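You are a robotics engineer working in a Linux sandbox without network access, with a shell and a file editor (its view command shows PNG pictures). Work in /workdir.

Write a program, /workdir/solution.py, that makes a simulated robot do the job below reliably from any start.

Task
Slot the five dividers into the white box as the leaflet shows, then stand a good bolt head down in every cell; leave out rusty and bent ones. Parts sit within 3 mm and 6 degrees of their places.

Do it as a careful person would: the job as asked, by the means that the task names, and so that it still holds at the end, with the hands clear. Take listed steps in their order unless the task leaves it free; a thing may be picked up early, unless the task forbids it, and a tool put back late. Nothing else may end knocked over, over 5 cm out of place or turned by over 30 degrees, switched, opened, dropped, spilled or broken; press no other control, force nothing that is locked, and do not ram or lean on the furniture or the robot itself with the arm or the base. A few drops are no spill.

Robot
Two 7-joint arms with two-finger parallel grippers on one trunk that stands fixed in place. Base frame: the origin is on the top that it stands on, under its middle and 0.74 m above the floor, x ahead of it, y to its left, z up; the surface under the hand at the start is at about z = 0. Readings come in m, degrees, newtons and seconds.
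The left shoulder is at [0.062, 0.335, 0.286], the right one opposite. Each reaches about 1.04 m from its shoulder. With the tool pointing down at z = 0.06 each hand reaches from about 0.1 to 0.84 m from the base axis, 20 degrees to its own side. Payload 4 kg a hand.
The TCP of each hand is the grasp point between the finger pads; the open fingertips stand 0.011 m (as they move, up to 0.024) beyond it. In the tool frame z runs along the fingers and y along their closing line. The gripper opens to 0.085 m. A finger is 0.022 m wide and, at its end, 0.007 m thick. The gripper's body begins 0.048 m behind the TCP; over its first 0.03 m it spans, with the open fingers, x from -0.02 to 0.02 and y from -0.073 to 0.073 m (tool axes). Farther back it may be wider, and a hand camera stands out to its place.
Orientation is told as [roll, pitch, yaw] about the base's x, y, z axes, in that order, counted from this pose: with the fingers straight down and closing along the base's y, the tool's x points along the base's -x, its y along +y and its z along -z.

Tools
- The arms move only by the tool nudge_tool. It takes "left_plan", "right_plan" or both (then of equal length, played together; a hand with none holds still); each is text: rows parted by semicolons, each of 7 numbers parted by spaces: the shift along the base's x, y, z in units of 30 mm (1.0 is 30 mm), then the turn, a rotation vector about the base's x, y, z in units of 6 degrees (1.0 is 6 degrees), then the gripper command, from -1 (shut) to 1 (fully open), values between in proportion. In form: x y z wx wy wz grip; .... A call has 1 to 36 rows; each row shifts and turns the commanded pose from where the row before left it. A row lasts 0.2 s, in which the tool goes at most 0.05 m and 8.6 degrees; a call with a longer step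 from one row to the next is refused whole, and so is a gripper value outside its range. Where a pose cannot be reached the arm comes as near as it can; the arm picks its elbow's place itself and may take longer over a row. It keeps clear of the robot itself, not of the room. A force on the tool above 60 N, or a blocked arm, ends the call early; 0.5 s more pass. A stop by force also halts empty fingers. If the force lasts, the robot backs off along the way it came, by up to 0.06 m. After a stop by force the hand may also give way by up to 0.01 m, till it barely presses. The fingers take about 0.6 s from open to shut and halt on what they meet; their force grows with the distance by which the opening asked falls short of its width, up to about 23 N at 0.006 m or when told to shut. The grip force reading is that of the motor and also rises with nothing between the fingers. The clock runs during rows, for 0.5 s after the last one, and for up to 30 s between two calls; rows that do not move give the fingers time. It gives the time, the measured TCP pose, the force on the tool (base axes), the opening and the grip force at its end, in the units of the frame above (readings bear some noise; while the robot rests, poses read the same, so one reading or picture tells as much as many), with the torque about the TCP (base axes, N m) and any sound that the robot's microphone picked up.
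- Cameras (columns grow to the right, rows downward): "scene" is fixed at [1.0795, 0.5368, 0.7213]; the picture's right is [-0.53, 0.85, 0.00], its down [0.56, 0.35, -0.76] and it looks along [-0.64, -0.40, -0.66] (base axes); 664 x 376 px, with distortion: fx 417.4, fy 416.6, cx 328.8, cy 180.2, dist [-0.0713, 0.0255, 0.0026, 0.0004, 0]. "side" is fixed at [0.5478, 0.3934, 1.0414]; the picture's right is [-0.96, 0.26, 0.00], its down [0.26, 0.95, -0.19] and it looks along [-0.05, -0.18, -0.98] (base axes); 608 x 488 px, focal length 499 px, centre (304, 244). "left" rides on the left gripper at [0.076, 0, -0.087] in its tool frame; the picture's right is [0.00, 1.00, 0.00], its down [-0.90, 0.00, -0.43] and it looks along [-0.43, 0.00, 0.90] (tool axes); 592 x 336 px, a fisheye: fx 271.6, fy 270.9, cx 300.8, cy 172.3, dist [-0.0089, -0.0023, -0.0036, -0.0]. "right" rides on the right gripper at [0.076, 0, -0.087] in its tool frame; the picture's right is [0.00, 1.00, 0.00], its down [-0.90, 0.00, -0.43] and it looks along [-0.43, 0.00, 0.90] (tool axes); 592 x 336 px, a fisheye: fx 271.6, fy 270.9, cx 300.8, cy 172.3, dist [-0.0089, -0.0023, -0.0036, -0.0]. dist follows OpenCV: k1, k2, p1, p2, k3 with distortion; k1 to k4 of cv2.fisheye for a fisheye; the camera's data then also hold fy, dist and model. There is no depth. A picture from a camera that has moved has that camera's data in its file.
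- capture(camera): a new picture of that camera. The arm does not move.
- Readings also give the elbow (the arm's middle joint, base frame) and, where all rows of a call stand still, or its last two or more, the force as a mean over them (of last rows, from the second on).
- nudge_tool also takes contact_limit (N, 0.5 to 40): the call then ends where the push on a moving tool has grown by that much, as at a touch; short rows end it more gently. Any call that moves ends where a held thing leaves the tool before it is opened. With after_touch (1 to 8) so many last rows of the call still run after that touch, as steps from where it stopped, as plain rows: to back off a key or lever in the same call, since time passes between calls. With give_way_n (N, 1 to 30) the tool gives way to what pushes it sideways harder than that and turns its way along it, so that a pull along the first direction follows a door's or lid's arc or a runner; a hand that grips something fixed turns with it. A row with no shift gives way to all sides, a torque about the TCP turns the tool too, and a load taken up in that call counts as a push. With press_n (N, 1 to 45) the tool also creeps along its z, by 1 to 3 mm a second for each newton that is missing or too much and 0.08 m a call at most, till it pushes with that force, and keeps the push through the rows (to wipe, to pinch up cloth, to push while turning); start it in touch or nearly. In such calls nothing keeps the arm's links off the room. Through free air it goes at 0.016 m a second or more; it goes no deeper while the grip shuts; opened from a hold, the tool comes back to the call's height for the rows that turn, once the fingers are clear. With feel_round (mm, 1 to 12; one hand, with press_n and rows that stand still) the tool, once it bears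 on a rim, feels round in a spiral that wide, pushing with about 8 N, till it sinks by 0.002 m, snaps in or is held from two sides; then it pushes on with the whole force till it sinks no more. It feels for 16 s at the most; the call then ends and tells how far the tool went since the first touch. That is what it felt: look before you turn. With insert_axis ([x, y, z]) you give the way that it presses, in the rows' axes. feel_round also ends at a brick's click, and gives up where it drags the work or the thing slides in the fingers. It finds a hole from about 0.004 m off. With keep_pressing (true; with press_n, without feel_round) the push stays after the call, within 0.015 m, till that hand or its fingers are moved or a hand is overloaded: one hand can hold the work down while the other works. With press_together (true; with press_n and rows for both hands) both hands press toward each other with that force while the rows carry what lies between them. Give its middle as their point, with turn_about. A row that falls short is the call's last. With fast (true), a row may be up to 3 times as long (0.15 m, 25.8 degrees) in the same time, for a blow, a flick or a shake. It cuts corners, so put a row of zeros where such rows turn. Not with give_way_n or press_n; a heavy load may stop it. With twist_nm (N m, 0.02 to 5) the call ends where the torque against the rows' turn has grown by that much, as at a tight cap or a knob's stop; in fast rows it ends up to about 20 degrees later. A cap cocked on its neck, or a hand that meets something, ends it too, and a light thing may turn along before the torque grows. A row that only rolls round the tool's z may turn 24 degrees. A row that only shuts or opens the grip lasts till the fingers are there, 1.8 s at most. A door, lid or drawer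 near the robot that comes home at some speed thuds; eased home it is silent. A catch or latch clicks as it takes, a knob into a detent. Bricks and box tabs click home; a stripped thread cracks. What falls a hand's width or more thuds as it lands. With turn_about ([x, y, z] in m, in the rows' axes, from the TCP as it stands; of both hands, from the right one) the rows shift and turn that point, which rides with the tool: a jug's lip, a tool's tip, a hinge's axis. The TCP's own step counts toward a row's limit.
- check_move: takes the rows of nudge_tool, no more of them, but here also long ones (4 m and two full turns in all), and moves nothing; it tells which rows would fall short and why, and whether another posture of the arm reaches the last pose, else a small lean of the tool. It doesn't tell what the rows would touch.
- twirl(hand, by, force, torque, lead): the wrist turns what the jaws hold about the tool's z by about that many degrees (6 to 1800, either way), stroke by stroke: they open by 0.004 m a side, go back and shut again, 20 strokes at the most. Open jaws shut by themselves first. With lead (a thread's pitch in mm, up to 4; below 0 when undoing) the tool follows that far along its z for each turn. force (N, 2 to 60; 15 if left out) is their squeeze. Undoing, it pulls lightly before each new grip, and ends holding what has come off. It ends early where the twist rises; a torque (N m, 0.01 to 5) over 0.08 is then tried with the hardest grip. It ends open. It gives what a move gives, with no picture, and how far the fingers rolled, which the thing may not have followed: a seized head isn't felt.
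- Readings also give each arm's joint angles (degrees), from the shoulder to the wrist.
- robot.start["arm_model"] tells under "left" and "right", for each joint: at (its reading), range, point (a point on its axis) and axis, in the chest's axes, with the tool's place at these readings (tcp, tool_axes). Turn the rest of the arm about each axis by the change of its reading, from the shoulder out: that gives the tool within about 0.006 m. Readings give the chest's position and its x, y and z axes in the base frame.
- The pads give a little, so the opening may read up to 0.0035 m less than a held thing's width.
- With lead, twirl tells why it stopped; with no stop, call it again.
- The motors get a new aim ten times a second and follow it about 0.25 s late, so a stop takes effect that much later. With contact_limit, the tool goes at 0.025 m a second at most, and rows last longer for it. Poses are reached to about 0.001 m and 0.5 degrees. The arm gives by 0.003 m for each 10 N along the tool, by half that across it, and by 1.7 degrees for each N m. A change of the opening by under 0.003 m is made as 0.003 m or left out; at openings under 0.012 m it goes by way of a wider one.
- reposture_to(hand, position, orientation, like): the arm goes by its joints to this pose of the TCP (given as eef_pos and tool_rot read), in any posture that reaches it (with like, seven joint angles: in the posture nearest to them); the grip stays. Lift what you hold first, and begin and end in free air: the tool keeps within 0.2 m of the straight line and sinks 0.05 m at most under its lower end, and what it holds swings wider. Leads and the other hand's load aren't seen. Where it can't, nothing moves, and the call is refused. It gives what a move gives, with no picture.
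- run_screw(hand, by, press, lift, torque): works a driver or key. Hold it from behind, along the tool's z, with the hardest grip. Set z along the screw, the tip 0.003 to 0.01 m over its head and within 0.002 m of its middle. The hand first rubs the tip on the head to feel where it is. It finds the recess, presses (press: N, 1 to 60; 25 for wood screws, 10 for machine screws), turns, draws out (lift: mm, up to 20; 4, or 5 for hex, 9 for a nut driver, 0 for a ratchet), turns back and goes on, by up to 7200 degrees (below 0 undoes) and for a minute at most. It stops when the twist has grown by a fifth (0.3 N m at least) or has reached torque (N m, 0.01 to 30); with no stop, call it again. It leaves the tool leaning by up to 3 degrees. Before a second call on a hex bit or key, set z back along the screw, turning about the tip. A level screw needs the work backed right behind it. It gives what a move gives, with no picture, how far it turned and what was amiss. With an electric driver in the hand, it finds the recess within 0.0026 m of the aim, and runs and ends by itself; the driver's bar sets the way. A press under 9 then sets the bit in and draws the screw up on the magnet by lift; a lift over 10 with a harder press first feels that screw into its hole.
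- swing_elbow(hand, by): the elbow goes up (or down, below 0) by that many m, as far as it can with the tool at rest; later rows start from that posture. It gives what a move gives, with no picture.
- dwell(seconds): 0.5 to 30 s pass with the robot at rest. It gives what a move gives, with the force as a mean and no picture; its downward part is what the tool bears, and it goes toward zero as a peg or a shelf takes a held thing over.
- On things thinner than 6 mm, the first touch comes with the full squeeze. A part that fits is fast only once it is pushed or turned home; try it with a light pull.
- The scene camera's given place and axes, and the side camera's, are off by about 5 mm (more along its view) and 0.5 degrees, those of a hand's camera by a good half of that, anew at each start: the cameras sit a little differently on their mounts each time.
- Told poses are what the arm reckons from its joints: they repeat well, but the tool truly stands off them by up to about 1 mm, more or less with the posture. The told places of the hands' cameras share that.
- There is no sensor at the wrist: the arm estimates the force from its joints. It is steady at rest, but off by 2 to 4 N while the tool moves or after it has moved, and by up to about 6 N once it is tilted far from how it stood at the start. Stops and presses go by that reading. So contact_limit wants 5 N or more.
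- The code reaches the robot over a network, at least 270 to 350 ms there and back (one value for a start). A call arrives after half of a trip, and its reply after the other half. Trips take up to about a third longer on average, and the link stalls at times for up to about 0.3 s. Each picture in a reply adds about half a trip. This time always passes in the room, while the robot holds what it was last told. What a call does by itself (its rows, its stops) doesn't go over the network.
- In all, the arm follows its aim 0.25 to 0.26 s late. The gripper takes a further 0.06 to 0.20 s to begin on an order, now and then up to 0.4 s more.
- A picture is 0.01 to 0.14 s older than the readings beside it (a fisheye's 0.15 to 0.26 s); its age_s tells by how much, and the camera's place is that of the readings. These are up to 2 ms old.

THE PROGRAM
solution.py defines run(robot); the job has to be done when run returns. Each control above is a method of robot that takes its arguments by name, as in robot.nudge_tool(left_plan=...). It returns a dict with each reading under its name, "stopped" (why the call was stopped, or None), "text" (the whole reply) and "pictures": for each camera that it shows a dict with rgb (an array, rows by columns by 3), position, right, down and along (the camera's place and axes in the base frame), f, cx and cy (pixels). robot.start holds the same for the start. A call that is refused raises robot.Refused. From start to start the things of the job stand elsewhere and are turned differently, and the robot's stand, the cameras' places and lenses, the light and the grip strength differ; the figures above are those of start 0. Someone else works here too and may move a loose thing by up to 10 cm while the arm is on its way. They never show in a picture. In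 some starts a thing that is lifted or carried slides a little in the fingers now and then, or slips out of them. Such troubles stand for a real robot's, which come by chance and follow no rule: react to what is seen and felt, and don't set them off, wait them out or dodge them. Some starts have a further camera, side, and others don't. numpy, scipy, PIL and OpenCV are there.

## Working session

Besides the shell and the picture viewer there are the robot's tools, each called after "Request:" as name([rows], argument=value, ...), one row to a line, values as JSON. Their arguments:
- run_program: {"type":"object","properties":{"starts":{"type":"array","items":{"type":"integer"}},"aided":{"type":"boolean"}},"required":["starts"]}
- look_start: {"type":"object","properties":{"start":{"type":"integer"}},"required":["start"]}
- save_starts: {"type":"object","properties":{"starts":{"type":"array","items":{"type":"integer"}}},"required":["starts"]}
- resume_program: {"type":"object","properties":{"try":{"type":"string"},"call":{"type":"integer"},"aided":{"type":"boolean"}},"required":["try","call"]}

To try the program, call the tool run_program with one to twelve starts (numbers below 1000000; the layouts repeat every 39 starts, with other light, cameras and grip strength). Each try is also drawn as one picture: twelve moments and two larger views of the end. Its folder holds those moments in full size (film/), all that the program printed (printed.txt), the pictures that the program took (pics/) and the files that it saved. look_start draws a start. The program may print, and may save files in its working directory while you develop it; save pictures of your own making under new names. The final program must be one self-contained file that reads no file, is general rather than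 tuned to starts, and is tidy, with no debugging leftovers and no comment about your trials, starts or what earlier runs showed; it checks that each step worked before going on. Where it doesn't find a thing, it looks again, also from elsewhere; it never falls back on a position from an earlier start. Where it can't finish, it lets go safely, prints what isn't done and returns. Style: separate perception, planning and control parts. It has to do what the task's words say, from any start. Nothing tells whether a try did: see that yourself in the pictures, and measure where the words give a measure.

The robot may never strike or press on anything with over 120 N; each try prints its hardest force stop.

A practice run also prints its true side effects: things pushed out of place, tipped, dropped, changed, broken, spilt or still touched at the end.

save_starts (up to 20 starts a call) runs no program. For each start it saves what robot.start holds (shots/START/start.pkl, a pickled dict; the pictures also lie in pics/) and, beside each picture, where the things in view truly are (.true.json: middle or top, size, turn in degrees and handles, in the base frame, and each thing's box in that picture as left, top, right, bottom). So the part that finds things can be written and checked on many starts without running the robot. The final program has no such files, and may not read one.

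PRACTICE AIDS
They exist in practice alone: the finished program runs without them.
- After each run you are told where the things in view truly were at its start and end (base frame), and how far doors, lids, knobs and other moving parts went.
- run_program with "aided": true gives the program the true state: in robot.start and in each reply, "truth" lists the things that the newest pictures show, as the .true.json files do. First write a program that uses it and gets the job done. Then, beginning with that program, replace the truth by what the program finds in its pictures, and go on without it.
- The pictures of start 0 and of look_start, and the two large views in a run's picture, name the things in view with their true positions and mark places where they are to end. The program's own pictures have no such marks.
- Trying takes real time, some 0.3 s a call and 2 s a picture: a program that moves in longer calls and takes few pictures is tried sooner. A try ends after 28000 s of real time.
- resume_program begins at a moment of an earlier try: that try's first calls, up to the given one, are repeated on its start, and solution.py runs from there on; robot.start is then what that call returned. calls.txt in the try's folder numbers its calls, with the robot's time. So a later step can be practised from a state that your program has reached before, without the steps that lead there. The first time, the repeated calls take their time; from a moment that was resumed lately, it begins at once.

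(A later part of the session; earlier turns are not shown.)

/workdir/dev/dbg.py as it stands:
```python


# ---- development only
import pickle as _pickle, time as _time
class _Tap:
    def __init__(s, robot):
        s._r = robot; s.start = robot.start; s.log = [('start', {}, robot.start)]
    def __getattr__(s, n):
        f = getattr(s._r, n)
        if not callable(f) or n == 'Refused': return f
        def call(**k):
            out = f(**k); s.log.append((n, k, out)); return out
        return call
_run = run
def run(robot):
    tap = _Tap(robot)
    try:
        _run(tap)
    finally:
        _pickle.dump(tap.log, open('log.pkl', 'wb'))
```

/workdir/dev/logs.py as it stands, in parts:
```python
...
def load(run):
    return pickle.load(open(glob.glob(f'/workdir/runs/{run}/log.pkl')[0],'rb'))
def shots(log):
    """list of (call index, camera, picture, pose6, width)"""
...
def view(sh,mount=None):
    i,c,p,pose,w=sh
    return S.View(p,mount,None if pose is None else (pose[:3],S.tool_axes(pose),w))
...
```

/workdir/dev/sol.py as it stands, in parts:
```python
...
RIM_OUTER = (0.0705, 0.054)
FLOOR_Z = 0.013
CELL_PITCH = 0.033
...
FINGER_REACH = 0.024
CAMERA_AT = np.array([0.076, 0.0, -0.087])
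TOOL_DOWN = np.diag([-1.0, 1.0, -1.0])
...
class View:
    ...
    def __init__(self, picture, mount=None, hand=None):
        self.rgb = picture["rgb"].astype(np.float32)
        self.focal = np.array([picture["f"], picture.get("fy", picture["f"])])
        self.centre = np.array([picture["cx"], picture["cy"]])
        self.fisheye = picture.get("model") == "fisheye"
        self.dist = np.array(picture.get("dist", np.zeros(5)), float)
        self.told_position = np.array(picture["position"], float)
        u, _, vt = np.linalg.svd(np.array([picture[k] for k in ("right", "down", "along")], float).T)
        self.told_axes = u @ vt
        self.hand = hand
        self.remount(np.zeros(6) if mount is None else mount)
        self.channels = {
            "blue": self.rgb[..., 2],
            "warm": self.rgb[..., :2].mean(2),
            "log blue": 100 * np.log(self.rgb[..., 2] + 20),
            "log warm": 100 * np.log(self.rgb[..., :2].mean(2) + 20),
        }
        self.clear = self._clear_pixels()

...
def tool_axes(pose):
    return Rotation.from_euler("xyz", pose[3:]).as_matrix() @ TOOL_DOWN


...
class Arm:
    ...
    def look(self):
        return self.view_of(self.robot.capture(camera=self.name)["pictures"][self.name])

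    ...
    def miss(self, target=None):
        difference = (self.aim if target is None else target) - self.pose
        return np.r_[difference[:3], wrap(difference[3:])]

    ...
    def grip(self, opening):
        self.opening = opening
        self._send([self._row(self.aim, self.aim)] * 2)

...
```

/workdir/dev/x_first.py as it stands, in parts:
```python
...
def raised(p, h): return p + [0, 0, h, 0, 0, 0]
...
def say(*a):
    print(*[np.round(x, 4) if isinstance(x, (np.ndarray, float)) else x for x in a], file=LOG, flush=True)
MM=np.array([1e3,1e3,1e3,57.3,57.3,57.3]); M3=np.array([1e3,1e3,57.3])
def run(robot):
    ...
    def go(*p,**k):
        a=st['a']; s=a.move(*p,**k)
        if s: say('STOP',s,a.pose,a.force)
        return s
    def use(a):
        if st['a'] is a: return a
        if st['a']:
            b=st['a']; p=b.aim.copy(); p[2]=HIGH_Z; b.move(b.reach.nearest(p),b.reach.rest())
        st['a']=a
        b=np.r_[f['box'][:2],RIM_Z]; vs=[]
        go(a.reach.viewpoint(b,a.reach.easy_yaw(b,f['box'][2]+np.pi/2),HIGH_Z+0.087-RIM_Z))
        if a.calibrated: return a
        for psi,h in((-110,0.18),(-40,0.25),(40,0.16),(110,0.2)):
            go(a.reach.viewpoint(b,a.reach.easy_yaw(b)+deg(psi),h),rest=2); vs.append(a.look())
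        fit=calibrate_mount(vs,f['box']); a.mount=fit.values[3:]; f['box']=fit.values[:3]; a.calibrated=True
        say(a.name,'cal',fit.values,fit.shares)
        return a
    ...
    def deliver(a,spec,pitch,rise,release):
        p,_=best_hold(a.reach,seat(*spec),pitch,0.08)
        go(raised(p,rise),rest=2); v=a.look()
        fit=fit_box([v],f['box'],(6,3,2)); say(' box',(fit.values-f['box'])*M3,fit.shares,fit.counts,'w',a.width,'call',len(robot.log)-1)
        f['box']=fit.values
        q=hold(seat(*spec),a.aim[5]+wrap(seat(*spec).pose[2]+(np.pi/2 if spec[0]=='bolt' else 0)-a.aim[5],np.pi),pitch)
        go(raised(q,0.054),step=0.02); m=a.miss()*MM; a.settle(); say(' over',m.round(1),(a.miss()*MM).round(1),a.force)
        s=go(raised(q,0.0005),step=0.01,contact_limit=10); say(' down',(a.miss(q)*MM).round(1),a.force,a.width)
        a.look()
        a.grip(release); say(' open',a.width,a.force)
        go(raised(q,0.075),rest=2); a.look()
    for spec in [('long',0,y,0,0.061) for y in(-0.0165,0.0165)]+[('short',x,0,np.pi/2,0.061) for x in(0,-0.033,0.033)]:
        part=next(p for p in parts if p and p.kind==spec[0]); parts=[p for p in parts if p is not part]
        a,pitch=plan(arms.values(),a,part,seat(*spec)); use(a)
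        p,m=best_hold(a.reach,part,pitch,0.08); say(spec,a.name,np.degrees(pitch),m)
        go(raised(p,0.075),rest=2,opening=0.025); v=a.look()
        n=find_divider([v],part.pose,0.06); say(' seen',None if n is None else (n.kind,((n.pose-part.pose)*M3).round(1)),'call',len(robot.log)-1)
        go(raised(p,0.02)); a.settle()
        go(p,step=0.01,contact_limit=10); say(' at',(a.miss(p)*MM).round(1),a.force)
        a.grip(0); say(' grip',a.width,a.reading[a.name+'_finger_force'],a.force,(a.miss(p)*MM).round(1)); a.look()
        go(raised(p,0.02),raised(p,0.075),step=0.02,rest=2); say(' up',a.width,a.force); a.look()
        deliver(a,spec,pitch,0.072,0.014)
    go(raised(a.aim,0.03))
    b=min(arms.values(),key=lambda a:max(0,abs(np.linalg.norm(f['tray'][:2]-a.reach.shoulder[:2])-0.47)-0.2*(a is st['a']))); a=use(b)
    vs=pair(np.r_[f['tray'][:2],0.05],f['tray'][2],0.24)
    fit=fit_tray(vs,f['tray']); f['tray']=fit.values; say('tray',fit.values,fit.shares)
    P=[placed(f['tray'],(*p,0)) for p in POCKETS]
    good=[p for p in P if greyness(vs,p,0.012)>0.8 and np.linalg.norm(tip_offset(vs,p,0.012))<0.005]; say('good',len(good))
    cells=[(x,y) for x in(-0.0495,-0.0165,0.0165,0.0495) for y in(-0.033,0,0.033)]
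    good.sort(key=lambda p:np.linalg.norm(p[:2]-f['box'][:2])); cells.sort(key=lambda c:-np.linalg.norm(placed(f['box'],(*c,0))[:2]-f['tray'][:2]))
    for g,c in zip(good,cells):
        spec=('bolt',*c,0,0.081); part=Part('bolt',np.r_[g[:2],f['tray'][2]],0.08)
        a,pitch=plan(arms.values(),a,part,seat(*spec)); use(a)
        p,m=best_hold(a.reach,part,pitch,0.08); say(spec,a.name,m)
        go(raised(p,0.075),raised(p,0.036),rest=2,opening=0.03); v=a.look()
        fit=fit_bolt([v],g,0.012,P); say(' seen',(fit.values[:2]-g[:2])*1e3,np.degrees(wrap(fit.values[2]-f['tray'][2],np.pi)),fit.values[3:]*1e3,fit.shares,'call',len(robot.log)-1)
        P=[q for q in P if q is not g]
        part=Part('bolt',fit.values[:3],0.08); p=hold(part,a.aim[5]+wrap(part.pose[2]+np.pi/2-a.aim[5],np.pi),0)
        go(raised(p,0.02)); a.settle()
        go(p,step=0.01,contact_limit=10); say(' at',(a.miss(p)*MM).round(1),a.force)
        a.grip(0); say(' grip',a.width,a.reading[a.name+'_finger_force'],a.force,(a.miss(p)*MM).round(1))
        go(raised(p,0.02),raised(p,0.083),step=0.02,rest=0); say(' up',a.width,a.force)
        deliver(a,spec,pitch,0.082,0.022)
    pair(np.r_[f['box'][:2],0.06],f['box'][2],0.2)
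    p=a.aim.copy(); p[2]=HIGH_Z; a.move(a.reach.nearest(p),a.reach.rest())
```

View /workdir/view/a.png

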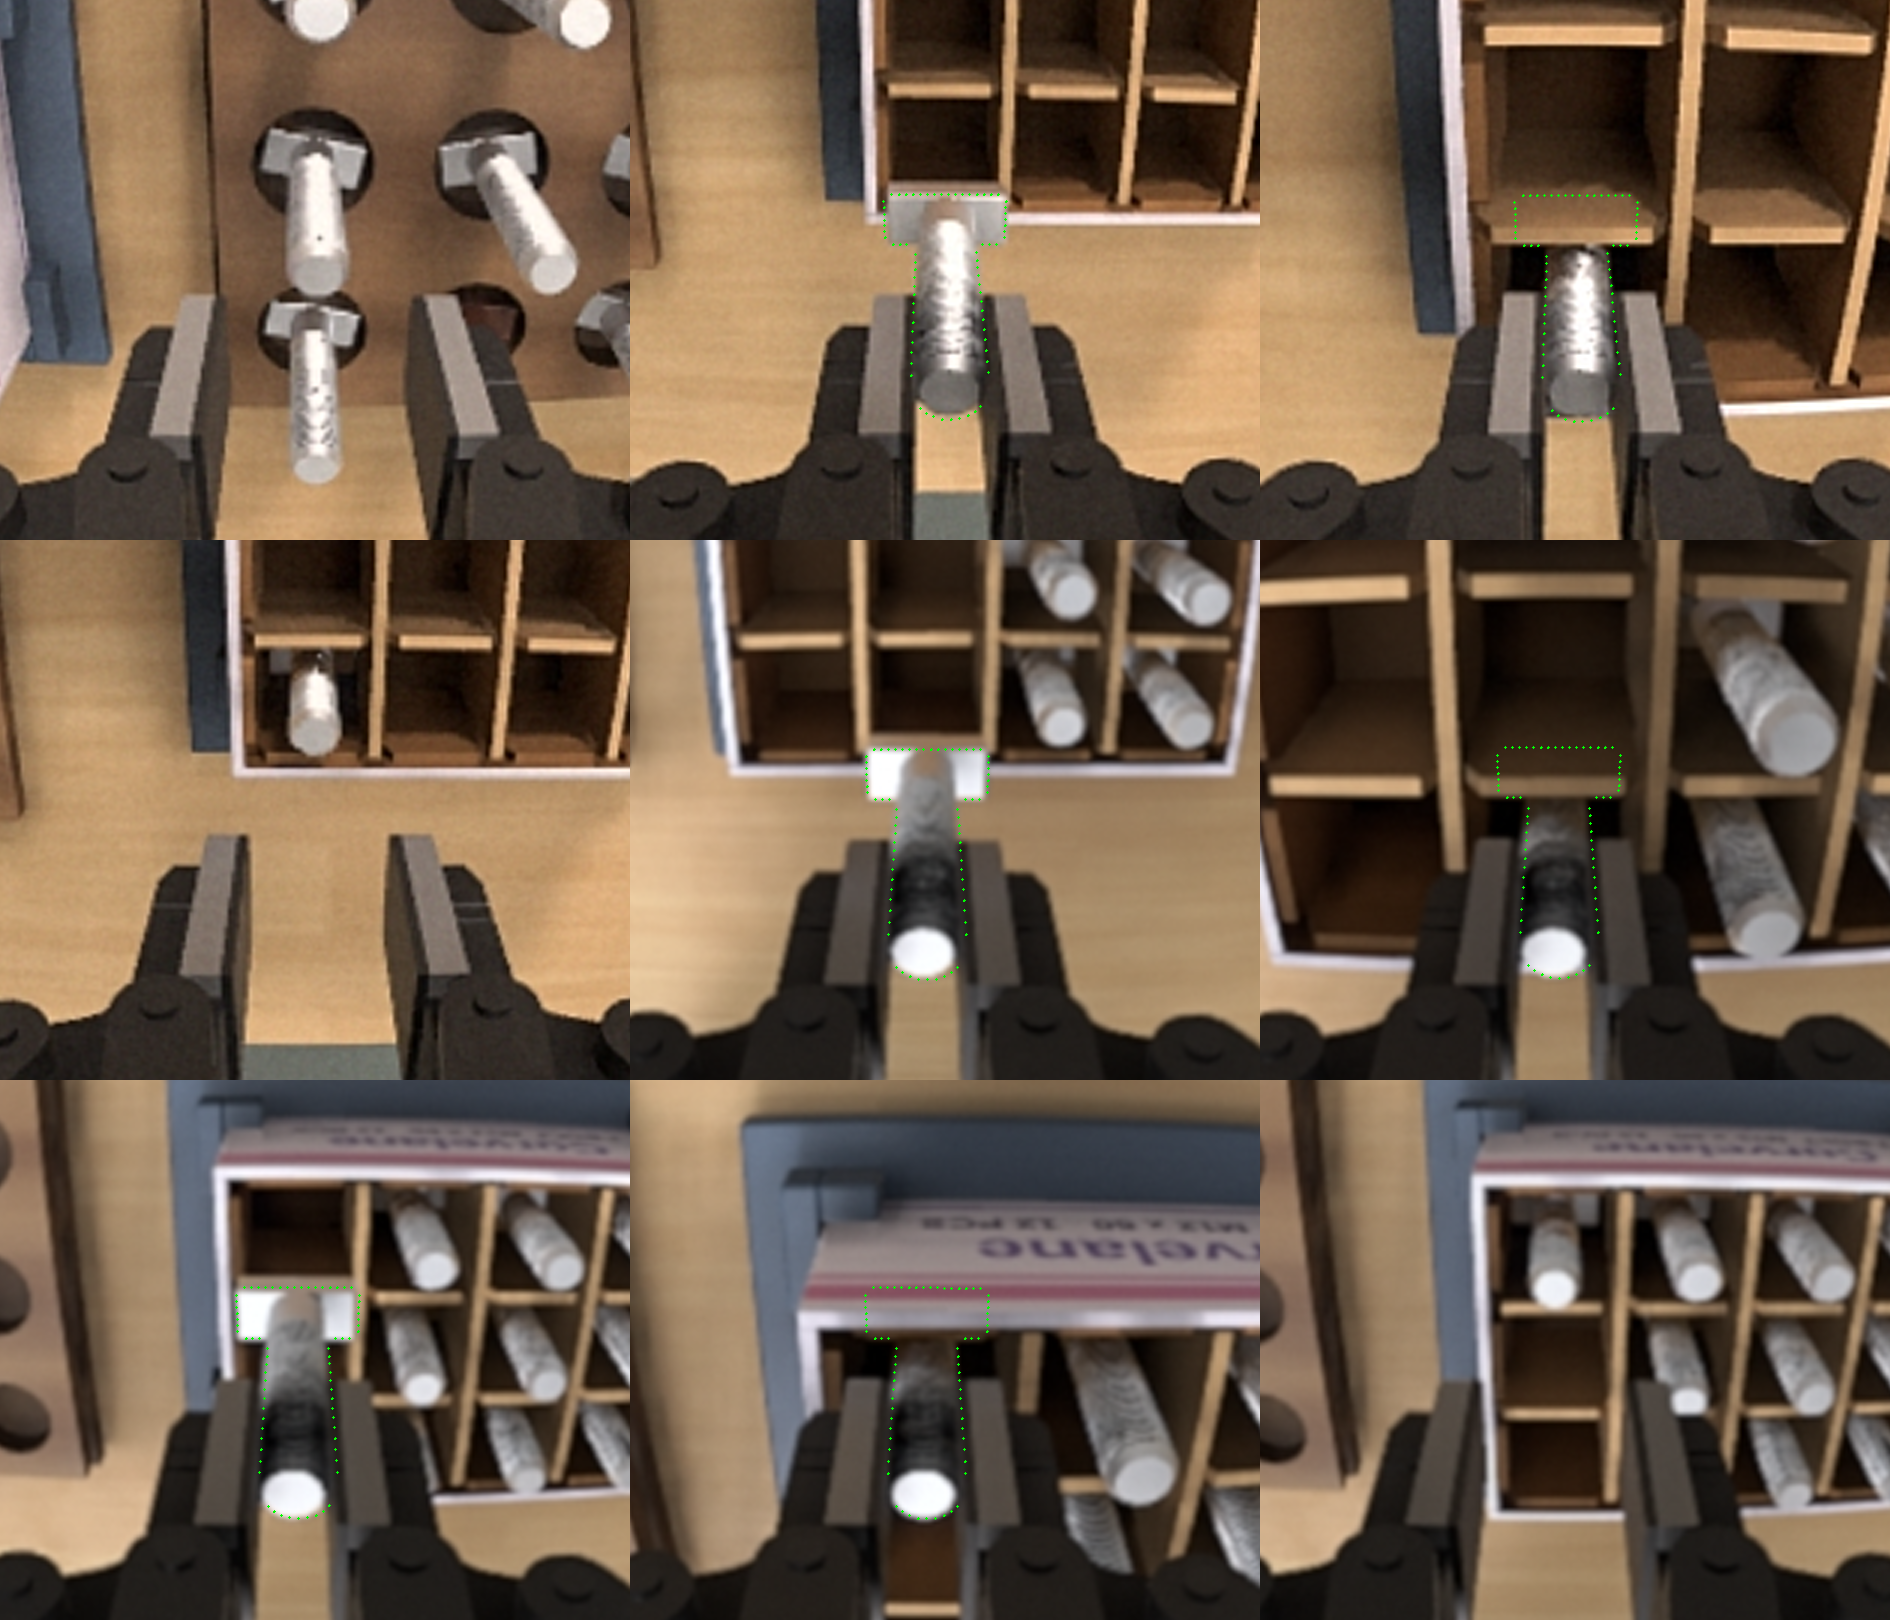

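```bash
cd /workdir/dev; cat > t14.py <<'E'
from logs import *
from scipy.spatial.transform import Rotation as R
np.set_printoptions(precision=2,suppress=True,linewidth=200)
for run in ('006_start0','005_start1','005_start10','005_start11','005_start34'):
  L=load(run); sh=shots(L)
  for c in('left','right'):
    ss=[s for s in sh if s[1]==c]
    if len(ss)<5: continue
    A=[];b=[];rel=[]
    for s in ss:
        v=view(s); ax=S.tool_axes(s[3]); A.append(np.c_[ax,np.eye(3)]); b.append(v.told_position-s[3][:3]); rel.append(ax.T@v.told_axes)
    A=np.vstack(A);b=np.concatenate(b); x=np.linalg.lstsq(np.vstack([A,0.01*np.eye(6)[3:]]),np.r_[b,0,0,0],rcond=None)[0]
    r=(A@x-b).reshape(-1,3)*1e3
    m=R.from_matrix(rel).mean(); dv=(m.inv()*R.from_matrix(rel)).as_rotvec(degrees=True)
    print(run,c,len(ss),x*1e3,'res',r.std(0),np.abs(r).max(0),'rot',dv.std(0),m.as_euler('xyz',degrees=True))
    if run=='006_start0' and c=='left':
        for s,e,d in list(zip(ss,r,dv))[:8]+list(zip(ss,r,dv))[30::8]: print('    ',s[3]*[1e3,1e3,1e3,57.3,57.3,57.3],e,d)
print({k:v for k,v in sh[0][2].items() if k!='rgb'})
E
python3 t14.py
```

```text
006_start0 left 66 [ 76.25  -0.03 -86.38   0.35   1.56  -0.44] res [0.18 0.17 0.2 ] [0.53 0.45 0.45] rot [0.04 0.04 0.03] [-25.49   0.02  89.94]
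     [536.2 192.4 155.7   0.    0.3  50.7] [ 0.07 -0.12 -0.27] [ 0.05 -0.03 -0.01]
     [518.5  177.3  226.9   -0.1    0.3  120.51] [-0.08  0.09  0.43] [-0.01  0.03  0.05]
     [ 492.5   163.4   136.3    -0.1     0.   -159.21] [-0.03 -0.18 -0.17] [-0.02 -0.    0.07]
     [521.1  155.2  175.5    0.2    0.   -89.21] [-0.35  0.19 -0.17] [ 0.02 -0.11  0.03]
     [727.8  175.1  162.5    0.     0.3  179.91] [ 0.15 -0.15 -0.27] [ 0.04  0.06 -0.06]
     [734.6  198.3  162.6    0.1    0.    89.91] [-0.2  -0.19 -0.07] [0.03 0.04 0.05]
     [754.1  101.3  144.6    0.1   10.2  179.01] [ 0.19  0.09 -0.13] [ 0.01 -0.04  0.02]
     [753.1  100.4   69.5   -0.3   10.   178.91] [ 0.22  0.08 -0.24] [-0.09 -0.07 -0.02]
     [756.6  243.7  144.5   -0.4    4.8  178.91] [ 0.28 -0.04 -0.09] [ 0.03 -0.02 -0.03]
     [373.   170.9  125.2    0.3   -0.1   89.91] [ 0.2   0.45 -0.1 ] [ 0.06 -0.05 -0.04]
     [372.8  120.7  125.9   -0.1    0.    89.71] [0.43 0.31 0.13] [ 0.02  0.   -0.01]
     [325.8  120.5  125.     0.     0.3   89.81] [-0.08 -0.04  0.03] [ 0.07 -0.02 -0.04]
     [281.2  220.8  124.9   -0.1    0.2   89.71] [-0.17  0.01 -0.3 ] [ 0.01  0.01 -0.03]
006_start0 right 26 [ 76.27   0.04 -81.53  -0.12   1.26   5.83] res [0.17 0.18 0.27] [0.49 0.37 0.53] rot [0.04 0.04 0.04] [-25.49  -0.02  89.96]
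005_start1 left 10 [ 76.38  -0.01 -81.96  -1.01   0.85   4.14] res [0.09 0.14 0.18] [0.18 0.34 0.34] rot [0.05 0.04 0.03] [-25.52  -0.03  90.  ]
005_start1 right 7 [ 76.38   0.12 -72.01  -0.94   0.23  15.21] res [0.12 0.15 0.16] [0.23 0.29 0.31] rot [0.05 0.05 0.04] [-25.49  -0.02  89.99]
005_start10 left 10 [ 76.3   -0.02 -69.18   0.29   1.05  17.03] res [0.22 0.12 0.21] [0.55 0.21 0.37] rot [0.03 0.03 0.02] [-25.52   0.03  90.04]
005_start10 right 7 [ 76.4    0.09 -88.74  -0.19   0.97  -1.56] res [0.15 0.04 0.15] [0.22 0.07 0.25] rot [0.04 0.05 0.03] [-25.52   0.    90.05]
005_start11 right 12 [ 76.27   0.03 -91.4    0.36  -0.97  -4.09] res [0.14 0.17 0.18] [0.36 0.48 0.31] rot [0.03 0.03 0.03] [-25.49  -0.03  90.05]
005_start34 left 7 [ 76.29   0.05 -90.96   0.95  -0.96  -4.73] res [0.17 0.13 0.15] [0.31 0.26 0.3 ] rot [0.07 0.07 0.04] [-25.5    0.03  89.97]
005_start34 right 10 [ 76.31  -0.03 -79.94   0.82  -0.51   7.38] res [0.15 0.14 0.19] [0.25 0.28 0.45] rot [0.05 0.06 0.04] [-25.54  -0.04  89.99]
{'position': array([0.53, 0.06, 0.47]), 'right': array([-1., -0.,  0.]), 'down': array([-0.  ,  0.9 ,  0.43]), 'along': array([-0.  ,  0.43, -0.9 ]), 'f': 271.6, 'cx': 300.8, 'cy': 172.3, 'fy': 270.9, 'dist': array([-0.01, -0.  , -0.  , -0.  ]), 'model': 'fisheye', 'age_s': 0.193}
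```

```bash
cd /workdir; python3 - <<'E'
p='src/p1_view.py'; s=open(p).read()
s=s.replace('''        self.told_position = np.array(picture["position"], float)
''','''        self.told_position = np.array(picture["position"], float) if hand is None else hand[0] + hand[1] @ CAMERA_AT
''')
open(p,'w').write(s)
p='src/p0_head.py'; s=open(p).read()
s=s.replace('FLOOR_Z = 0.013','FLOOR_Z = 0.014').replace('[0.076, 0.0, -0.087]','[0.0763, 0.0, -0.086]')
open(p,'w').write(s)
p='dev/x_first.py'; s=open(p).read()
s=s.replace("0.061)","0.062)").replace("0,0.081)","0,0.082)")
s=s.replace("        a.look()\n        a.grip(release)","        a.grip(release)")
s=s.replace("(a.miss(p)*MM).round(1)); a.look()","(a.miss(p)*MM).round(1))").replace("say(' up',a.width,a.force); a.look()","say(' up',a.width,a.force)")
s=s.replace("step=0.02,rest=2); say(' up'","step=0.02,rest=0); say(' up'")
s=s.replace("        if s: say('STOP',s,a.pose,a.force)","        if s: say('STOP',s,a.pose,a.force,a.width,'call',len(robot.log)-1); a.look(); robot.capture(camera='scene')")
s=s.replace("        go(raised(p,rise),rest=2); v=a.look()\n","        go(raised(p,rise),rest=2); v=a.look()\n        if a.width<0.0015: say('EMPTY'); return\n")
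s=s.replace("raised(q,0.0005)","raised(q,0.0)")
open(p,'w').write(s)
E
dev/build.sh; cd dev; cat sol.py x_first.py dbg.py > ../solution.py; python3 t13.py
```

```text
25 -0.3032893785079892 0.1945563896128221 [0.47] [19]
27 -0.3190933781681843 -0.10348290058385035 [0.95] [19]
29 0.041979585148749186 -0.04406296567144084 [1.] [19]
33 0.047949812097769495 0.3896055138094657 [0.74] [19]
42 0.11201432005995679 -0.07361756691470982 [0.84] [19]
44 0.10987356282244029 0.2426482871079817 [0.89] [19]
46 0.08270243264798677 0.12606454763915245 [1.] [19]
58 -0.17314156254980956 -0.19201001825569394 [0.81] [16]
60 -0.3536871388514493 -0.019772610638701314 [0.94] [16]
62 0.11380988824425267 0.093893592939798 [0.81] [16]
66 -0.010791562233630416 -0.09746053797088981 [1.] [16]
77 -0.08895341066735526 0.08693613320340206 [0.94] [16]
79 -0.008938838910133456 0.07398469234086408 [0.75] [16]
95 -0.4447511970500597 0.27187162735100395 [0.56] [16]
97 0.07080786562188439 0.07877023798834147 [0.81] [16]
```

Request:
run_program(starts=[1,2,3,4,10,11])

```text
start 1: the program ran to its end; ended at 517 s after 277 calls; force stops 0; side effects: none; picture: runs/007_start1/film.png
truly, at the start (base frame, m): short divider middle [0.59, -0.181, 0.036], turned 102.0 degrees; short divider middle [0.554, -0.189, 0.036], turned 102.0 degrees; short divider middle [0.519, -0.196, 0.036], turned 102.0 degrees; long divider middle [0.484, -0.203, 0.036], turned 102.0 degrees; long divider middle [0.449, -0.21, 0.036], turned 102.0 degrees; bright long bolt middle [0.57, 0.178, 0.046], turned 79.0 degrees; bright long bolt middle [0.57, 0.27, 0.046], turned 72.0 degrees; bright long bolt middle [0.57, 0.316, 0.046], turned 80.0 degrees; bright long bolt middle [0.57, 0.362, 0.046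], turned 102.0 degrees; bright long bolt middle [0.52, 0.178, 0.046], turned 77.0 degrees; bright long bolt middle [0.52, 0.224, 0.046], turned 100.0 degrees; bright long bolt middle [0.52, 0.27, 0.046], turned 79.0 degrees; bright long bolt middle [0.52, 0.362, 0.046], turned 91.0 degrees; bright long bolt middle [0.47, 0.178, 0.046], turned 109.0 degrees; bright long bolt middle [0.47, 0.224, 0.046], turned 65.0 degrees; bright long bolt middle [0.47, 0.316, 0.046], turned 71.0 degrees
truly, at the end (base frame, m): short divider middle [0.519, 0.025, 0.038], turned 1.0 degrees; short divider middle [0.519, -0.008, 0.038], turned 0.0 degrees; short divider middle [0.519, 0.058, 0.038], turned 0.0 degrees; long divider middle [0.536, 0.025, 0.038], turned 90.0 degrees; long divider middle [0.503, 0.025, 0.038], turned 90.0 degrees; bright long bolt middle [0.518, -0.025, 0.048], turned 91.0 degrees; bright long bolt middle [0.486, 0.041, 0.048], turned 90.0 degrees; bright long bolt middle [0.519, 0.041, 0.048], turned 90.0 degrees; bright long bolt middle [0.519, 0.075, 0.048], turned 90.0 degrees; bright long bolt middle [0.52, 0.179, 0.046], turned 78.0 degrees; bright long bolt middle [0.487, 0.008, 0.048], turned 90.0 degrees; bright long bolt middle [0.518, 0.008, 0.048], turned 91.0 degrees; bright long bolt middle [0.486, 0.074, 0.048], turned 91.0 degrees; bright long bolt middle [0.552, -0.025, 0.048], turned 90.0 degrees; bright long bolt middle [0.551, 0.008, 0.048], turned 90.0 degrees; bright long bolt middle [0.553, 0.042, 0.048], turned 90.0 degrees

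start 2: the program ran to its end; ended at 501 s after 271 calls; force stops 0; side effects: none; picture: runs/007_start2/film.png
truly, at the start (base frame, m): short divider middle [0.739, 0.237, 0.036], turned -178.0 degrees; short divider middle [0.741, 0.201, 0.036], turned -178.0 degrees; short divider middle [0.742, 0.165, 0.036], turned -178.0 degrees; long divider middle [0.743, 0.129, 0.036], turned -178.0 degrees; long divider middle [0.744, 0.093, 0.036], turned -178.0 degrees; bright long bolt middle [0.372, 0.22, 0.046], turned 169.0 degrees; bright long bolt middle [0.28, 0.22, 0.046], turned 162.0 degrees; bright long bolt middle [0.234, 0.22, 0.046], turned 170.0 degrees; bright long bolt middle [0.188, 0.22, 0.046], turned -168.0 degrees; bright long bolt middle [0.372, 0.17, 0.046], turned 167.0 degrees; bright long bolt middle [0.326, 0.17, 0.046], turned -170.0 degrees; bright long bolt middle [0.28, 0.17, 0.046], turned 169.0 degrees; bright long bolt middle [0.188, 0.17, 0.046], turned -179.0 degrees; bright long bolt middle [0.372, 0.12, 0.046], turned -161.0 degrees; bright long bolt middle [0.326, 0.12, 0.046], turned 155.0 degrees; bright long bolt middle [0.234, 0.12, 0.046], turned 161.0 degrees
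truly, at the end (base frame, m): short divider middle [0.492, 0.169, 0.038], turned 90.0 degrees; short divider middle [0.557, 0.17, 0.038], turned 90.0 degrees; short divider middle [0.524, 0.17, 0.038], turned 90.0 degrees; long divider middle [0.524, 0.153, 0.038], turned -180.0 degrees; long divider middle [0.525, 0.186, 0.038], turned -180.0 degrees; bright long bolt middle [0.573, 0.203, 0.048], turned 180.0 degrees; bright long bolt middle [0.508, 0.138, 0.048], turned -180.0 degrees; bright long bolt middle [0.508, 0.202, 0.048], turned 180.0 degrees; bright long bolt middle [0.476, 0.202, 0.048], turned 179.0 degrees; bright long bolt middle [0.574, 0.136, 0.048], turned -180.0 degrees; bright long bolt middle [0.541, 0.137, 0.048], turned 180.0 degrees; bright long bolt middle [0.541, 0.17, 0.048], turned -169.0 degrees; bright long bolt middle [0.475, 0.135, 0.048], turned -179.0 degrees; bright long bolt middle [0.574, 0.17, 0.048], turned -173.0 degrees; bright long bolt middle [0.541, 0.203, 0.048], turned 179.0 degrees; bright long bolt middle [0.508, 0.168, 0.048], turned 180.0 degrees

start 3: the program ran to its end; ended at 516 s after 257 calls; force stops 0; side effects: none; picture: runs/007_start3/film.png
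truly, at the start (base frame, m): short divider middle [0.715, 0.243, 0.036], turned -172.0 degrees; short divider middle [0.72, 0.208, 0.036], turned -172.0 degrees; short divider middle [0.725, 0.172, 0.036], turned -172.0 degrees; long divider middle [0.73, 0.136, 0.036], turned -172.0 degrees; long divider middle [0.735, 0.101, 0.036], turned -172.0 degrees; bright long bolt middle [0.372, 0.22, 0.046], turned 169.0 degrees; bright long bolt middle [0.28, 0.22, 0.046], turned 162.0 degrees; bright long bolt middle [0.234, 0.22, 0.046], turned 170.0 degrees; bright long bolt middle [0.188, 0.22, 0.046], turned -168.0 degrees; bright long bolt middle [0.372, 0.17, 0.046], turned 167.0 degrees; bright long bolt middle [0.326, 0.17, 0.046], turned -170.0 degrees; bright long bolt middle [0.28, 0.17, 0.046], turned 169.0 degrees; bright long bolt middle [0.188, 0.17, 0.046], turned -179.0 degrees; bright long bolt middle [0.372, 0.12, 0.046], turned -161.0 degrees; bright long bolt middle [0.326, 0.12, 0.046], turned 155.0 degrees; bright long bolt middle [0.234, 0.12, 0.046], turned 161.0 degrees
truly, at the end (base frame, m): short divider middle [0.557, 0.17, 0.038], turned 90.0 degrees; short divider middle [0.491, 0.171, 0.038], turned 90.0 degrees; short divider middle [0.524, 0.17, 0.038], turned 90.0 degrees; long divider middle [0.524, 0.187, 0.038], turned -180.0 degrees; long divider middle [0.524, 0.154, 0.038], turned 180.0 degrees; bright long bolt middle [0.372, 0.22, 0.046], turned 169.0 degrees; bright long bolt middle [0.541, 0.172, 0.048], turned 179.0 degrees; bright long bolt middle [0.509, 0.137, 0.048], turned 179.0 degrees; bright long bolt middle [0.475, 0.137, 0.048], turned 180.0 degrees; bright long bolt middle [0.573, 0.138, 0.048], turned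 180.0 degrees; bright long bolt middle [0.574, 0.171, 0.048], turned 180.0 degrees; bright long bolt middle [0.541, 0.203, 0.048], turned 180.0 degrees; bright long bolt middle [0.508, 0.17, 0.048], turned 179.0 degrees; bright long bolt middle [0.574, 0.204, 0.048], turned -180.0 degrees; bright long bolt middle [0.541, 0.138, 0.048], turned 180.0 degrees; bright long bolt middle [0.508, 0.204, 0.048], turned 179.0 degrees

start 4: the program ran to its end; ended at 490 s after 269 calls; force stops 0; side effects: none; picture: runs/007_start4/film.png
truly, at the start (base frame, m): short divider middle [0.758, 0.242, 0.036], turned 177.0 degrees; short divider middle [0.756, 0.206, 0.036], turned 177.0 degrees; short divider middle [0.754, 0.17, 0.036], turned 177.0 degrees; long divider middle [0.752, 0.134, 0.036], turned 177.0 degrees; long divider middle [0.75, 0.098, 0.036], turned 177.0 degrees; bright long bolt middle [0.372, 0.22, 0.046], turned 169.0 degrees; bright long bolt middle [0.28, 0.22, 0.046], turned 162.0 degrees; bright long bolt middle [0.234, 0.22, 0.046], turned 170.0 degrees; bright long bolt middle [0.188, 0.22, 0.046], turned -168.0 degrees; bright long bolt middle [0.372, 0.17, 0.046], turned 167.0 degrees; bright long bolt middle [0.326, 0.17, 0.046], turned -170.0 degrees; bright long bolt middle [0.28, 0.17, 0.046], turned 169.0 degrees; bright long bolt middle [0.188, 0.17, 0.046], turned -179.0 degrees; bright long bolt middle [0.372, 0.12, 0.046], turned -161.0 degrees; bright long bolt middle [0.326, 0.12, 0.046], turned 155.0 degrees; bright long bolt middle [0.234, 0.12, 0.046], turned 161.0 degrees
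truly, at the end (base frame, m): short divider middle [0.525, 0.17, 0.038], turned 90.0 degrees; short divider middle [0.492, 0.17, 0.038], turned 90.0 degrees; short divider middle [0.558, 0.17, 0.038], turned 90.0 degrees; long divider middle [0.525, 0.154, 0.038], turned 180.0 degrees; long divider middle [0.525, 0.187, 0.038], turned 180.0 degrees; bright long bolt middle [0.574, 0.139, 0.048], turned 179.0 degrees; bright long bolt middle [0.508, 0.204, 0.048], turned 179.0 degrees; bright long bolt middle [0.509, 0.136, 0.048], turned 180.0 degrees; bright long bolt middle [0.188, 0.22, 0.046], turned -168.0 degrees; bright long bolt middle [0.574, 0.203, 0.048], turned 180.0 degrees; bright long bolt middle [0.542, 0.204, 0.048], turned 180.0 degrees; bright long bolt middle [0.542, 0.17, 0.048], turned 179.0 degrees; bright long bolt middle [0.476, 0.203, 0.048], turned -179.0 degrees; bright long bolt middle [0.575, 0.17, 0.048], turned -179.0 degrees; bright long bolt middle [0.542, 0.138, 0.048], turned 179.0 degrees; bright long bolt middle [0.509, 0.169, 0.048], turned 179.0 degrees

start 10: the program ran to its end; ended at 410 s after 214 calls; force stops 0; side effects: none; picture: runs/007_start10/film.png
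truly, at the start (base frame, m): short divider middle [0.35, -0.193, 0.036], turned 48.0 degrees; short divider middle [0.324, -0.169, 0.036], turned 48.0 degrees; short divider middle [0.297, -0.144, 0.036], turned 48.0 degrees; long divider middle [0.271, -0.12, 0.036], turned 48.0 degrees; long divider middle [0.244, -0.096, 0.036], turned 48.0 degrees; bright long bolt middle [0.6, 0.076, 0.046], turned 34.0 degrees; bright long bolt middle [0.665, 0.141, 0.046], turned 27.0 degrees; bright long bolt middle [0.697, 0.174, 0.046], turned 35.0 degrees; bright long bolt middle [0.73, 0.206, 0.046], turned 57.0 degrees; bright long bolt middle [0.564, 0.112, 0.046], turned 32.0 degrees; bright long bolt middle [0.597, 0.144, 0.046], turned 55.0 degrees; bright long bolt middle [0.629, 0.177, 0.046], turned 34.0 degrees; bright long bolt middle [0.694, 0.242, 0.046], turned 46.0 degrees; bright long bolt middle [0.529, 0.147, 0.046], turned 64.0 degrees; bright long bolt middle [0.561, 0.179, 0.046], turned 20.0 degrees; bright long bolt middle [0.627, 0.245, 0.046], turned 26.0 degrees
truly, at the end (base frame, m): short divider middle [0.455, 0.004, 0.038], turned -45.0 degrees; short divider middle [0.431, -0.02, 0.038], turned -45.0 degrees; short divider middle [0.478, 0.027, 0.038], turned -45.0 degrees; long divider middle [0.467, -0.008, 0.038], turned 45.0 degrees; long divider middle [0.444, 0.015, 0.038], turned 45.0 degrees; bright long bolt middle [0.419, -0.031, 0.048], turned 45.0 degrees; bright long bolt middle [0.443, 0.039, 0.048], turned 45.0 degrees; bright long bolt middle [0.697, 0.174, 0.046], turned 35.0 degrees; bright long bolt middle [0.73, 0.206, 0.046], turned 57.0 degrees; bright long bolt middle [0.397, -0.008, 0.048], turned 45.0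 degrees; bright long bolt middle [0.42, 0.015, 0.048], turned 45.0 degrees; bright long bolt middle [0.443, -0.008, 0.048], turned 45.0 degrees; bright long bolt middle [0.694, 0.242, 0.046], turned 46.0 degrees; bright long bolt middle [0.442, -0.054, 0.048], turned -134.0 degrees; bright long bolt middle [0.467, -0.031, 0.048], turned 44.0 degrees; bright long bolt middle [0.627, 0.245, 0.046], turned 26.0 degrees

start 11: the program ran to its end; ended at 502 s after 264 calls; force stops 0; side effects: none; picture: runs/007_start11/film.png
truly, at the start (base frame, m): short divider middle [0.615, -0.051, 0.036], turned 139.0 degrees; short divider middle [0.591, -0.078, 0.036], turned 139.0 degrees; short divider middle [0.568, -0.106, 0.036], turned 139.0 degrees; long divider middle [0.545, -0.133, 0.036], turned 139.0 degrees; long divider middle [0.521, -0.16, 0.036], turned 139.0 degrees; bright long bolt middle [0.348, 0.175, 0.046], turned 124.0 degrees; bright long bolt middle [0.283, 0.24, 0.046], turned 117.0 degrees; bright long bolt middle [0.25, 0.273, 0.046], turned 125.0 degrees; bright long bolt middle [0.218, 0.305, 0.046], turned 147.0 degrees; bright long bolt middle [0.313, 0.14, 0.046], turned 122.0 degrees; bright long bolt middle [0.28, 0.173, 0.046], turned 145.0 degrees; bright long bolt middle [0.247, 0.205, 0.046], turned 124.0 degrees; bright long bolt middle [0.182, 0.27, 0.046], turned 136.0 degrees; bright long bolt middle [0.277, 0.105, 0.046], turned 154.0 degrees; bright long bolt middle [0.245, 0.137, 0.046], turned 110.0 degrees; bright long bolt middle [0.18, 0.202, 0.046], turned 116.0 degrees
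truly, at the end (base frame, m): short divider middle [0.42, 0.032, 0.038], turned -135.0 degrees; short divider middle [0.443, 0.008, 0.038], turned -135.0 degrees; short divider middle [0.397, 0.055, 0.038], turned -135.0 degrees; long divider middle [0.431, 0.043, 0.038], turned -45.0 degrees; long divider middle [0.408, 0.02, 0.038], turned -45.0 degrees; bright long bolt middle [0.455, -0.003, 0.048], turned 135.0 degrees; bright long bolt middle [0.385, 0.02, 0.048], turned 135.0 degrees; bright long bolt middle [0.408, 0.042, 0.048], turned 135.0 degrees; bright long bolt middle [0.385, 0.067, 0.048], turned 135.0 degrees; bright long bolt middle [0.432, -0.028, 0.048], turned 136.0 degrees; bright long bolt middle [0.408, -0.003, 0.048], turned 135.0 degrees; bright long bolt middle [0.431, 0.019, 0.048], turned 135.0 degrees; bright long bolt middle [0.361, 0.044, 0.048], turned 133.0 degrees; bright long bolt middle [0.478, 0.02, 0.048], turned 136.0 degrees; bright long bolt middle [0.456, 0.044, 0.048], turned 134.0 degrees; bright long bolt middle [0.432, 0.067, 0.048], turned 134.0 degrees
```

```bash
cd /workdir; for s in 1 2 3 4 10 11; do echo "== $s"; grep -E "STOP|EMPTY|good|cal|rack|tray" runs/007_start$s/log.txt | grep -v "call [0-9]*$" | cut -c1-200; grep STOP runs/007_start$s/log.txt | cut -c1-300; done; ls -la --time-style=full-iso runs/007_start*/log.pkl
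```

```text
== 1
right cal [ 0.5198  0.0249  1.5776 -0.0034  0.0011  0.0009 -0.0057 -0.0013  0.0007] [1. 1.]
rack [ 0.5189 -0.1958  1.7806] [0.8455 0.    ]
left cal [ 0.5193  0.0249  1.5768 -0.0014  0.0021 -0.0032  0.0049  0.003   0.0006] [0.9688 1.    ]
tray [0.5205 0.2695 1.5718] [0.4444 0.     0.6972]
good 12
EMPTY
STOP stopped in row 7 (left hand): the held thing left the tool; the commanded pose is now the measured one [ 0.5211  0.178   0.1683 -0.0052  0.0052  2.9182] [-0.4  0.1  0.8] 0.0 call 112
== 2
left cal [ 0.5256  0.1692  3.1419  0.0014  0.0015 -0.0042 -0.0036  0.0001  0.002 ] [1. 1.]
rack [0.7425 0.1651 0.0354] [0.7682 0.    ]
tray [0.2807 0.1691 0.0002] [0.5606 0.     0.8075]
good 11
right cal [ 0.5247  0.1692  3.1412  0.0007  0.0029  0.0055 -0.0019 -0.0005 -0.0008] [1. 1.]
STOP stopped in row 8 (left hand): the force on the tool changed by as much as was asked; the commanded pose now lies on the row's line, as far along as the tool got [0.5231 0.1527 0.0778 0.0017 0.0873 3.1416] [0.4 0.8 2.5] 0.0032 call 43
== 3
left cal [ 0.5245  0.1707  0.0033  0.001   0.0004  0.0009  0.0061  0.0033 -0.0008] [1. 1.]
rack [0.7244 0.1735 0.1484] [0.6773 0.    ]
tray [0.2797 0.1708 0.0026] [0.5336 0.     0.8121]
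good 10
right cal [ 0.5243  0.1708  0.001  -0.0017 -0.0037 -0.0052 -0.0029  0.0002 -0.    ] [1. 1.]
== 4
left cal [ 0.5248  0.1698 -0.0015 -0.002  -0.0005 -0.0019 -0.0032  0.0025 -0.0012] [1. 1.]
rack [0.7541 0.1701 3.0862] [0.7751 0.    ]
tray [ 0.2802  0.1698 -0.001 ] [0.4719 0.     0.7742]
good 11
right cal [ 0.5252  0.1698 -0.0003  0.0007 -0.0023 -0.0028 -0.0047  0.0032 -0.0014] [1. 1.]
== 10
right cal [ 0.4559  0.0034  0.7835 -0.0016  0.0003 -0.0055 -0.0011  0.0004  0.0007] [1. 1.]
rack [ 0.2968 -0.1447  0.8304] [0.8182 0.    ]
tray [0.629  0.1765 0.7819] [0.5833 0.     0.7682]
good 7
left cal [ 0.4556  0.0041  0.7836  0.0008  0.0018 -0.0014 -0.0041 -0.0004 -0.0013] [1. 1.]
== 11
right cal [ 0.4205  0.032   2.3562  0.001  -0.0022 -0.001   0.0004  0.0081 -0.0013] [1. 1.]
rack [ 0.5683 -0.1055  2.4341] [0.7591 0.    ]
tray [0.2473 0.2054 2.3567] [0.4978 0.     0.7896]
good 12
-rw-r--r-- 1 agent agent 42879827 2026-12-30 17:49:04.748026609 +0000 runs/007_start1/log.pkl
-rw-r--r-- 1 agent agent 33068093 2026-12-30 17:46:38.024020420 +0000 runs/007_start10/log.pkl
-rw-r--r-- 1 agent agent 39725348 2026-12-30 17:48:57.036026284 +0000 runs/007_start11/log.pkl
-rw-r--r-- 1 agent agent 41676066 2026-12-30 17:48:36.804025430 +0000 runs/007_start2/log.pkl
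-rw-r--r-- 1 agent agent 38520216 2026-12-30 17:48:23.148024854 +0000 runs/007_start3/log.pkl
-rw-r--r-- 1 agent agent 40328354 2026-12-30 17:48:10.504024321 +0000 runs/007_start4/log.pkl
```

```bash
cd /workdir; grep -vE "^ (over|at|open)" runs/007_start2/log.txt | cut -c1-150 | sed -n '4,200p' | grep -vE "^ (seen|box)" | head -90; grep -n -B6 -A6 STOP runs/007_start1/log.txt | cut -c1-170
```

```text
('long', 0, -0.0165, 0, 0.062) left 10.0 0.0204
 grip 0.0028 37.9 [-0.7 -1.   2.8] [ 0.1  0.   0.   0.2 -0.3 -0.3]
 up 0.0028 [-0.5  0.3 -2.6]
 down [-0.1  0.3 -0.3  0.2 -0.3  0. ] [0.  0.3 3.5] 0.0028
('long', 0, 0.0165, 0, 0.062) left 5.0 0.0062
 grip 0.0028 38.1 [-0.9  0.   1.3] [ 0.3 -0.2 -0.1 -0.1  0.   0.1]
 up 0.0028 [-0.3 -0.3 -1. ]
STOP stopped in row 8 (left hand): the force on the tool changed by as much as was asked; the commanded pose now lies on the row's line, as far along 
 down [ 0.8 -0.1 -5.9 -0.1  0.   0. ] [0.4 0.8 2.5] 0.0032
('short', 0, 0, 1.5707963267948966, 0.062) left 5.0 0.0166
 grip 0.0028 38.2 [-1.3 -0.4  1.3] [ 0.6 -0.3 -0.3  0.1  0.2 -0.1]
 up 0.0028 [ 0.   0.  -1.2]
 down [ 0.3 -0.  -0.4  0.1  0.3  0. ] [0.5 0.5 3. ] 0.0028
('short', -0.033, 0, 1.5707963267948966, 0.062) left 5.0 0.0262
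 grip 0.0028 37.5 [-1.9 -0.8  2.2] [-0.2 -0.6  0.5 -0.2  0.1 -0.1]
 up 0.0028 [-0.9  0.1 -2. ]
 down [ 0.1 -0.2 -0.2 -0.2 -0.2  0.1] [-0.2  0.1  1.3] 0.0028
('short', 0.033, 0, 1.5707963267948966, 0.062) left 0.0 0.0066
 grip 0.0028 37.6 [0.  0.6 2. ] [-0.3 -0.6 -0.6 -0.2 -0.1  0.1]
 up 0.0028 [-1.   0.4 -1.2]
 down [-0.2  0.2 -2.5  0.1 -0.1 -0.2] [-2.7  0.1  8.7] 0.0028
tray [0.2807 0.1691 0.0002] [0.5606 0.     0.8075]
good 11
('bolt', -0.0495, 0.033, 0, 0.082) left 0.1089
 grip 0.0115 42.9 [-1.   0.6  1.2] [-0.8  0.2  0.1  0.1  0.2 -0.2]
 up 0.0115 [-1.1 -0.1 -1.8]
 down [-0.3  0.2  0.1  0.2 -0.2 -0.2] [-0.7 -0.8  0.6] 0.0115
('bolt', -0.0495, -0.033, 0, 0.082) left 0.0893
 grip 0.0115 43.1 [-0.7  0.4  1.2] [-0.2 -0.1 -0.1  0.1 -0.2 -0.2]
 up 0.0115 [-1.8 -1.  -1.6]
 down [ 0.1  0.2 -0.2 -0.1 -0.1  0.2] [-0.3  0.1  1.1] 0.0115
('bolt', -0.0495, 0, 0, 0.082) left 0.1339
 grip 0.0115 42.6 [-0.7 -0.3  1.2] [-0.2  0.1 -1.4 -0.3 -0.1 -0.1]
 up 0.0115 [ 0.  -0.8 -2. ]
 down [-0.1  0.1 -1.3 -0.1 -0.1  0.2] [-0.7  0.3  0.4] 0.0115
('bolt', -0.0165, 0.033, 0, 0.082) left 0.0712
 grip 0.0115 42.4 [-1.  -0.2  1.4] [ 0.  -0.1  0.3  0.2  0.   0.1]
 up 0.0115 [-0.8 -0.1 -1.1]
 down [ 0.   0.3  0.3 -0.2 -0.1  0.3] [-1.2 -0.3  0.8] 0.0115
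('bolt', -0.0165, -0.033, 0, 0.082) left 0.0988
 grip 0.0115 43.1 [-0.6  0.2  2.8] [-0.   0.2 -1.1  0.1 -0.1 -0.1]
 up 0.0115 [-0.3 -0.5 -1.2]
 down [-0.3 -0.2 -0.8 -0.1 -0.1  0.1] [-1.6  0.7  2. ] 0.0115
('bolt', -0.0165, 0, 0, 0.082) left 0.0358
 grip 0.0115 42.5 [ 0.2 -0.3  1.9] [-0.   0.  -0.9  0.3 -0.1  0.3]
 up 0.0115 [-0.8  1.  -1. ]
 down [ 0.   0.6 -0.6  0.3  0.   0. ] [-1.5 -0.8  2. ] 0.0113
('bolt', 0.0165, 0.033, 0, 0.082) left 0.0111
 grip 0.0115 42.3 [0.2 0.  2. ] [ 0.5 -0.  -0.9  0.2  0.   0.1]
 up 0.0115 [-0.1  0.3 -2.4]
 down [ 0.5 -0.5 -1.   0.2  0.1 -0. ] [-0.8 -0.9  1.3] 0.0115
right cal [ 0.5247  0.1692  3.1412  0.0007  0.0029  0.0055 -0.0019 -0.0005 -0.0008] [1. 1.]
('bolt', 0.0165, -0.033, 0, 0.082) right 0.1037
 grip 0.0115 43.1 [-0.4  0.6  0. ] [-0.  -0.5 -0.5  0.   0.   0.1]
 up 0.0115 [-0.8  1.  -1.4]
 down [-0.1 -0.  -0.1  0.3 -0.4  0.3] [-0.1  1.2 -0.8] 0.0115
('bolt', 0.0165, 0, 0, 0.082) right 0.1926
 grip 0.0115 43.1 [-1.   1.   0.3] [ 0.2  0.1 -0.4  0.3 -0.4  0.2]
 up 0.0115 [-0.8  1.4 -0.7]
 down [-0.1  0.1 -0.3  0.3  0.   0.1] [-2.4  1.1 -0.8] 0.0115
('bolt', 0.0495, 0.033, 0, 0.082) right 0.1608
 grip 0.0115 42.3 [-0.9  0.6  0.3] [-0.2 -0.3 -0.3  0.  -0.1  0. ]
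 up 0.0115 [-0.4  0.6 -0.9]
 down [-0.2  0.4 -0.3  0.   0.   0.2] [-0.5  1.2  0.2] 0.0115
('bolt', 0.0495, -0.033, 0, 0.082) right 0.115
 grip 0.0115 42.8 [ 0.2  0.9 -0.5] [-0.6 -0.  -0.6 -0.1  0.   0.1]
 up 0.0115 [-0.5  1.6 -1.4]
 down [-0.5 -0.3 -0.6 -0.1  0.1  0.1] [ 0.   0.2 -0.8] 0.0115
50-tray [0.5205 0.2695 1.5718] [0.4444 0.     0.6972]
51-good 12
52-('bolt', -0.0495, 0.033, 0, 0.082) left 0.1884
53- seen [-0.1341  0.4387] -12.9356 [ 0.3137 -0.0109] [0.9167 0.9286 1.    ] call 107
54- at [-0.9 -0.2  0.5 -0.2 -0.1 -0.2] [-0.5  1.1  1.2]
55- grip 0.0116 29.2 [-0.3  0.4  1.9] [-1.  -0.1  0.3  0.3 -0.2 -0.2]
56:STOP stopped in row 7 (left hand): the held thing left the tool; the commanded pose is now the measured one [ 0.5211  0.178   0.1683 -0.0052  0.0052  2.9182] [-0.4  0.
57- up 0.0 [-0.4  0.1  0.8]
58-EMPTY
59-('bolt', -0.0495, -0.033, 0, 0.082) left 0.194
60- seen [-0.0317  0.6729] 18.5013 [ 0.3552 -0.0882] [0.9444 0.9286 1.    ] call 118
61- at [ 0.6 -0.  -0.1 -0.1  0.2 -0. ] [-1.4 -0.1  1.6]
62- grip 0.0116 28.5 [-1.4  0.   1.6] [ 0.8 -0.1  0.1 -0.1  0.2 -0. ]
```

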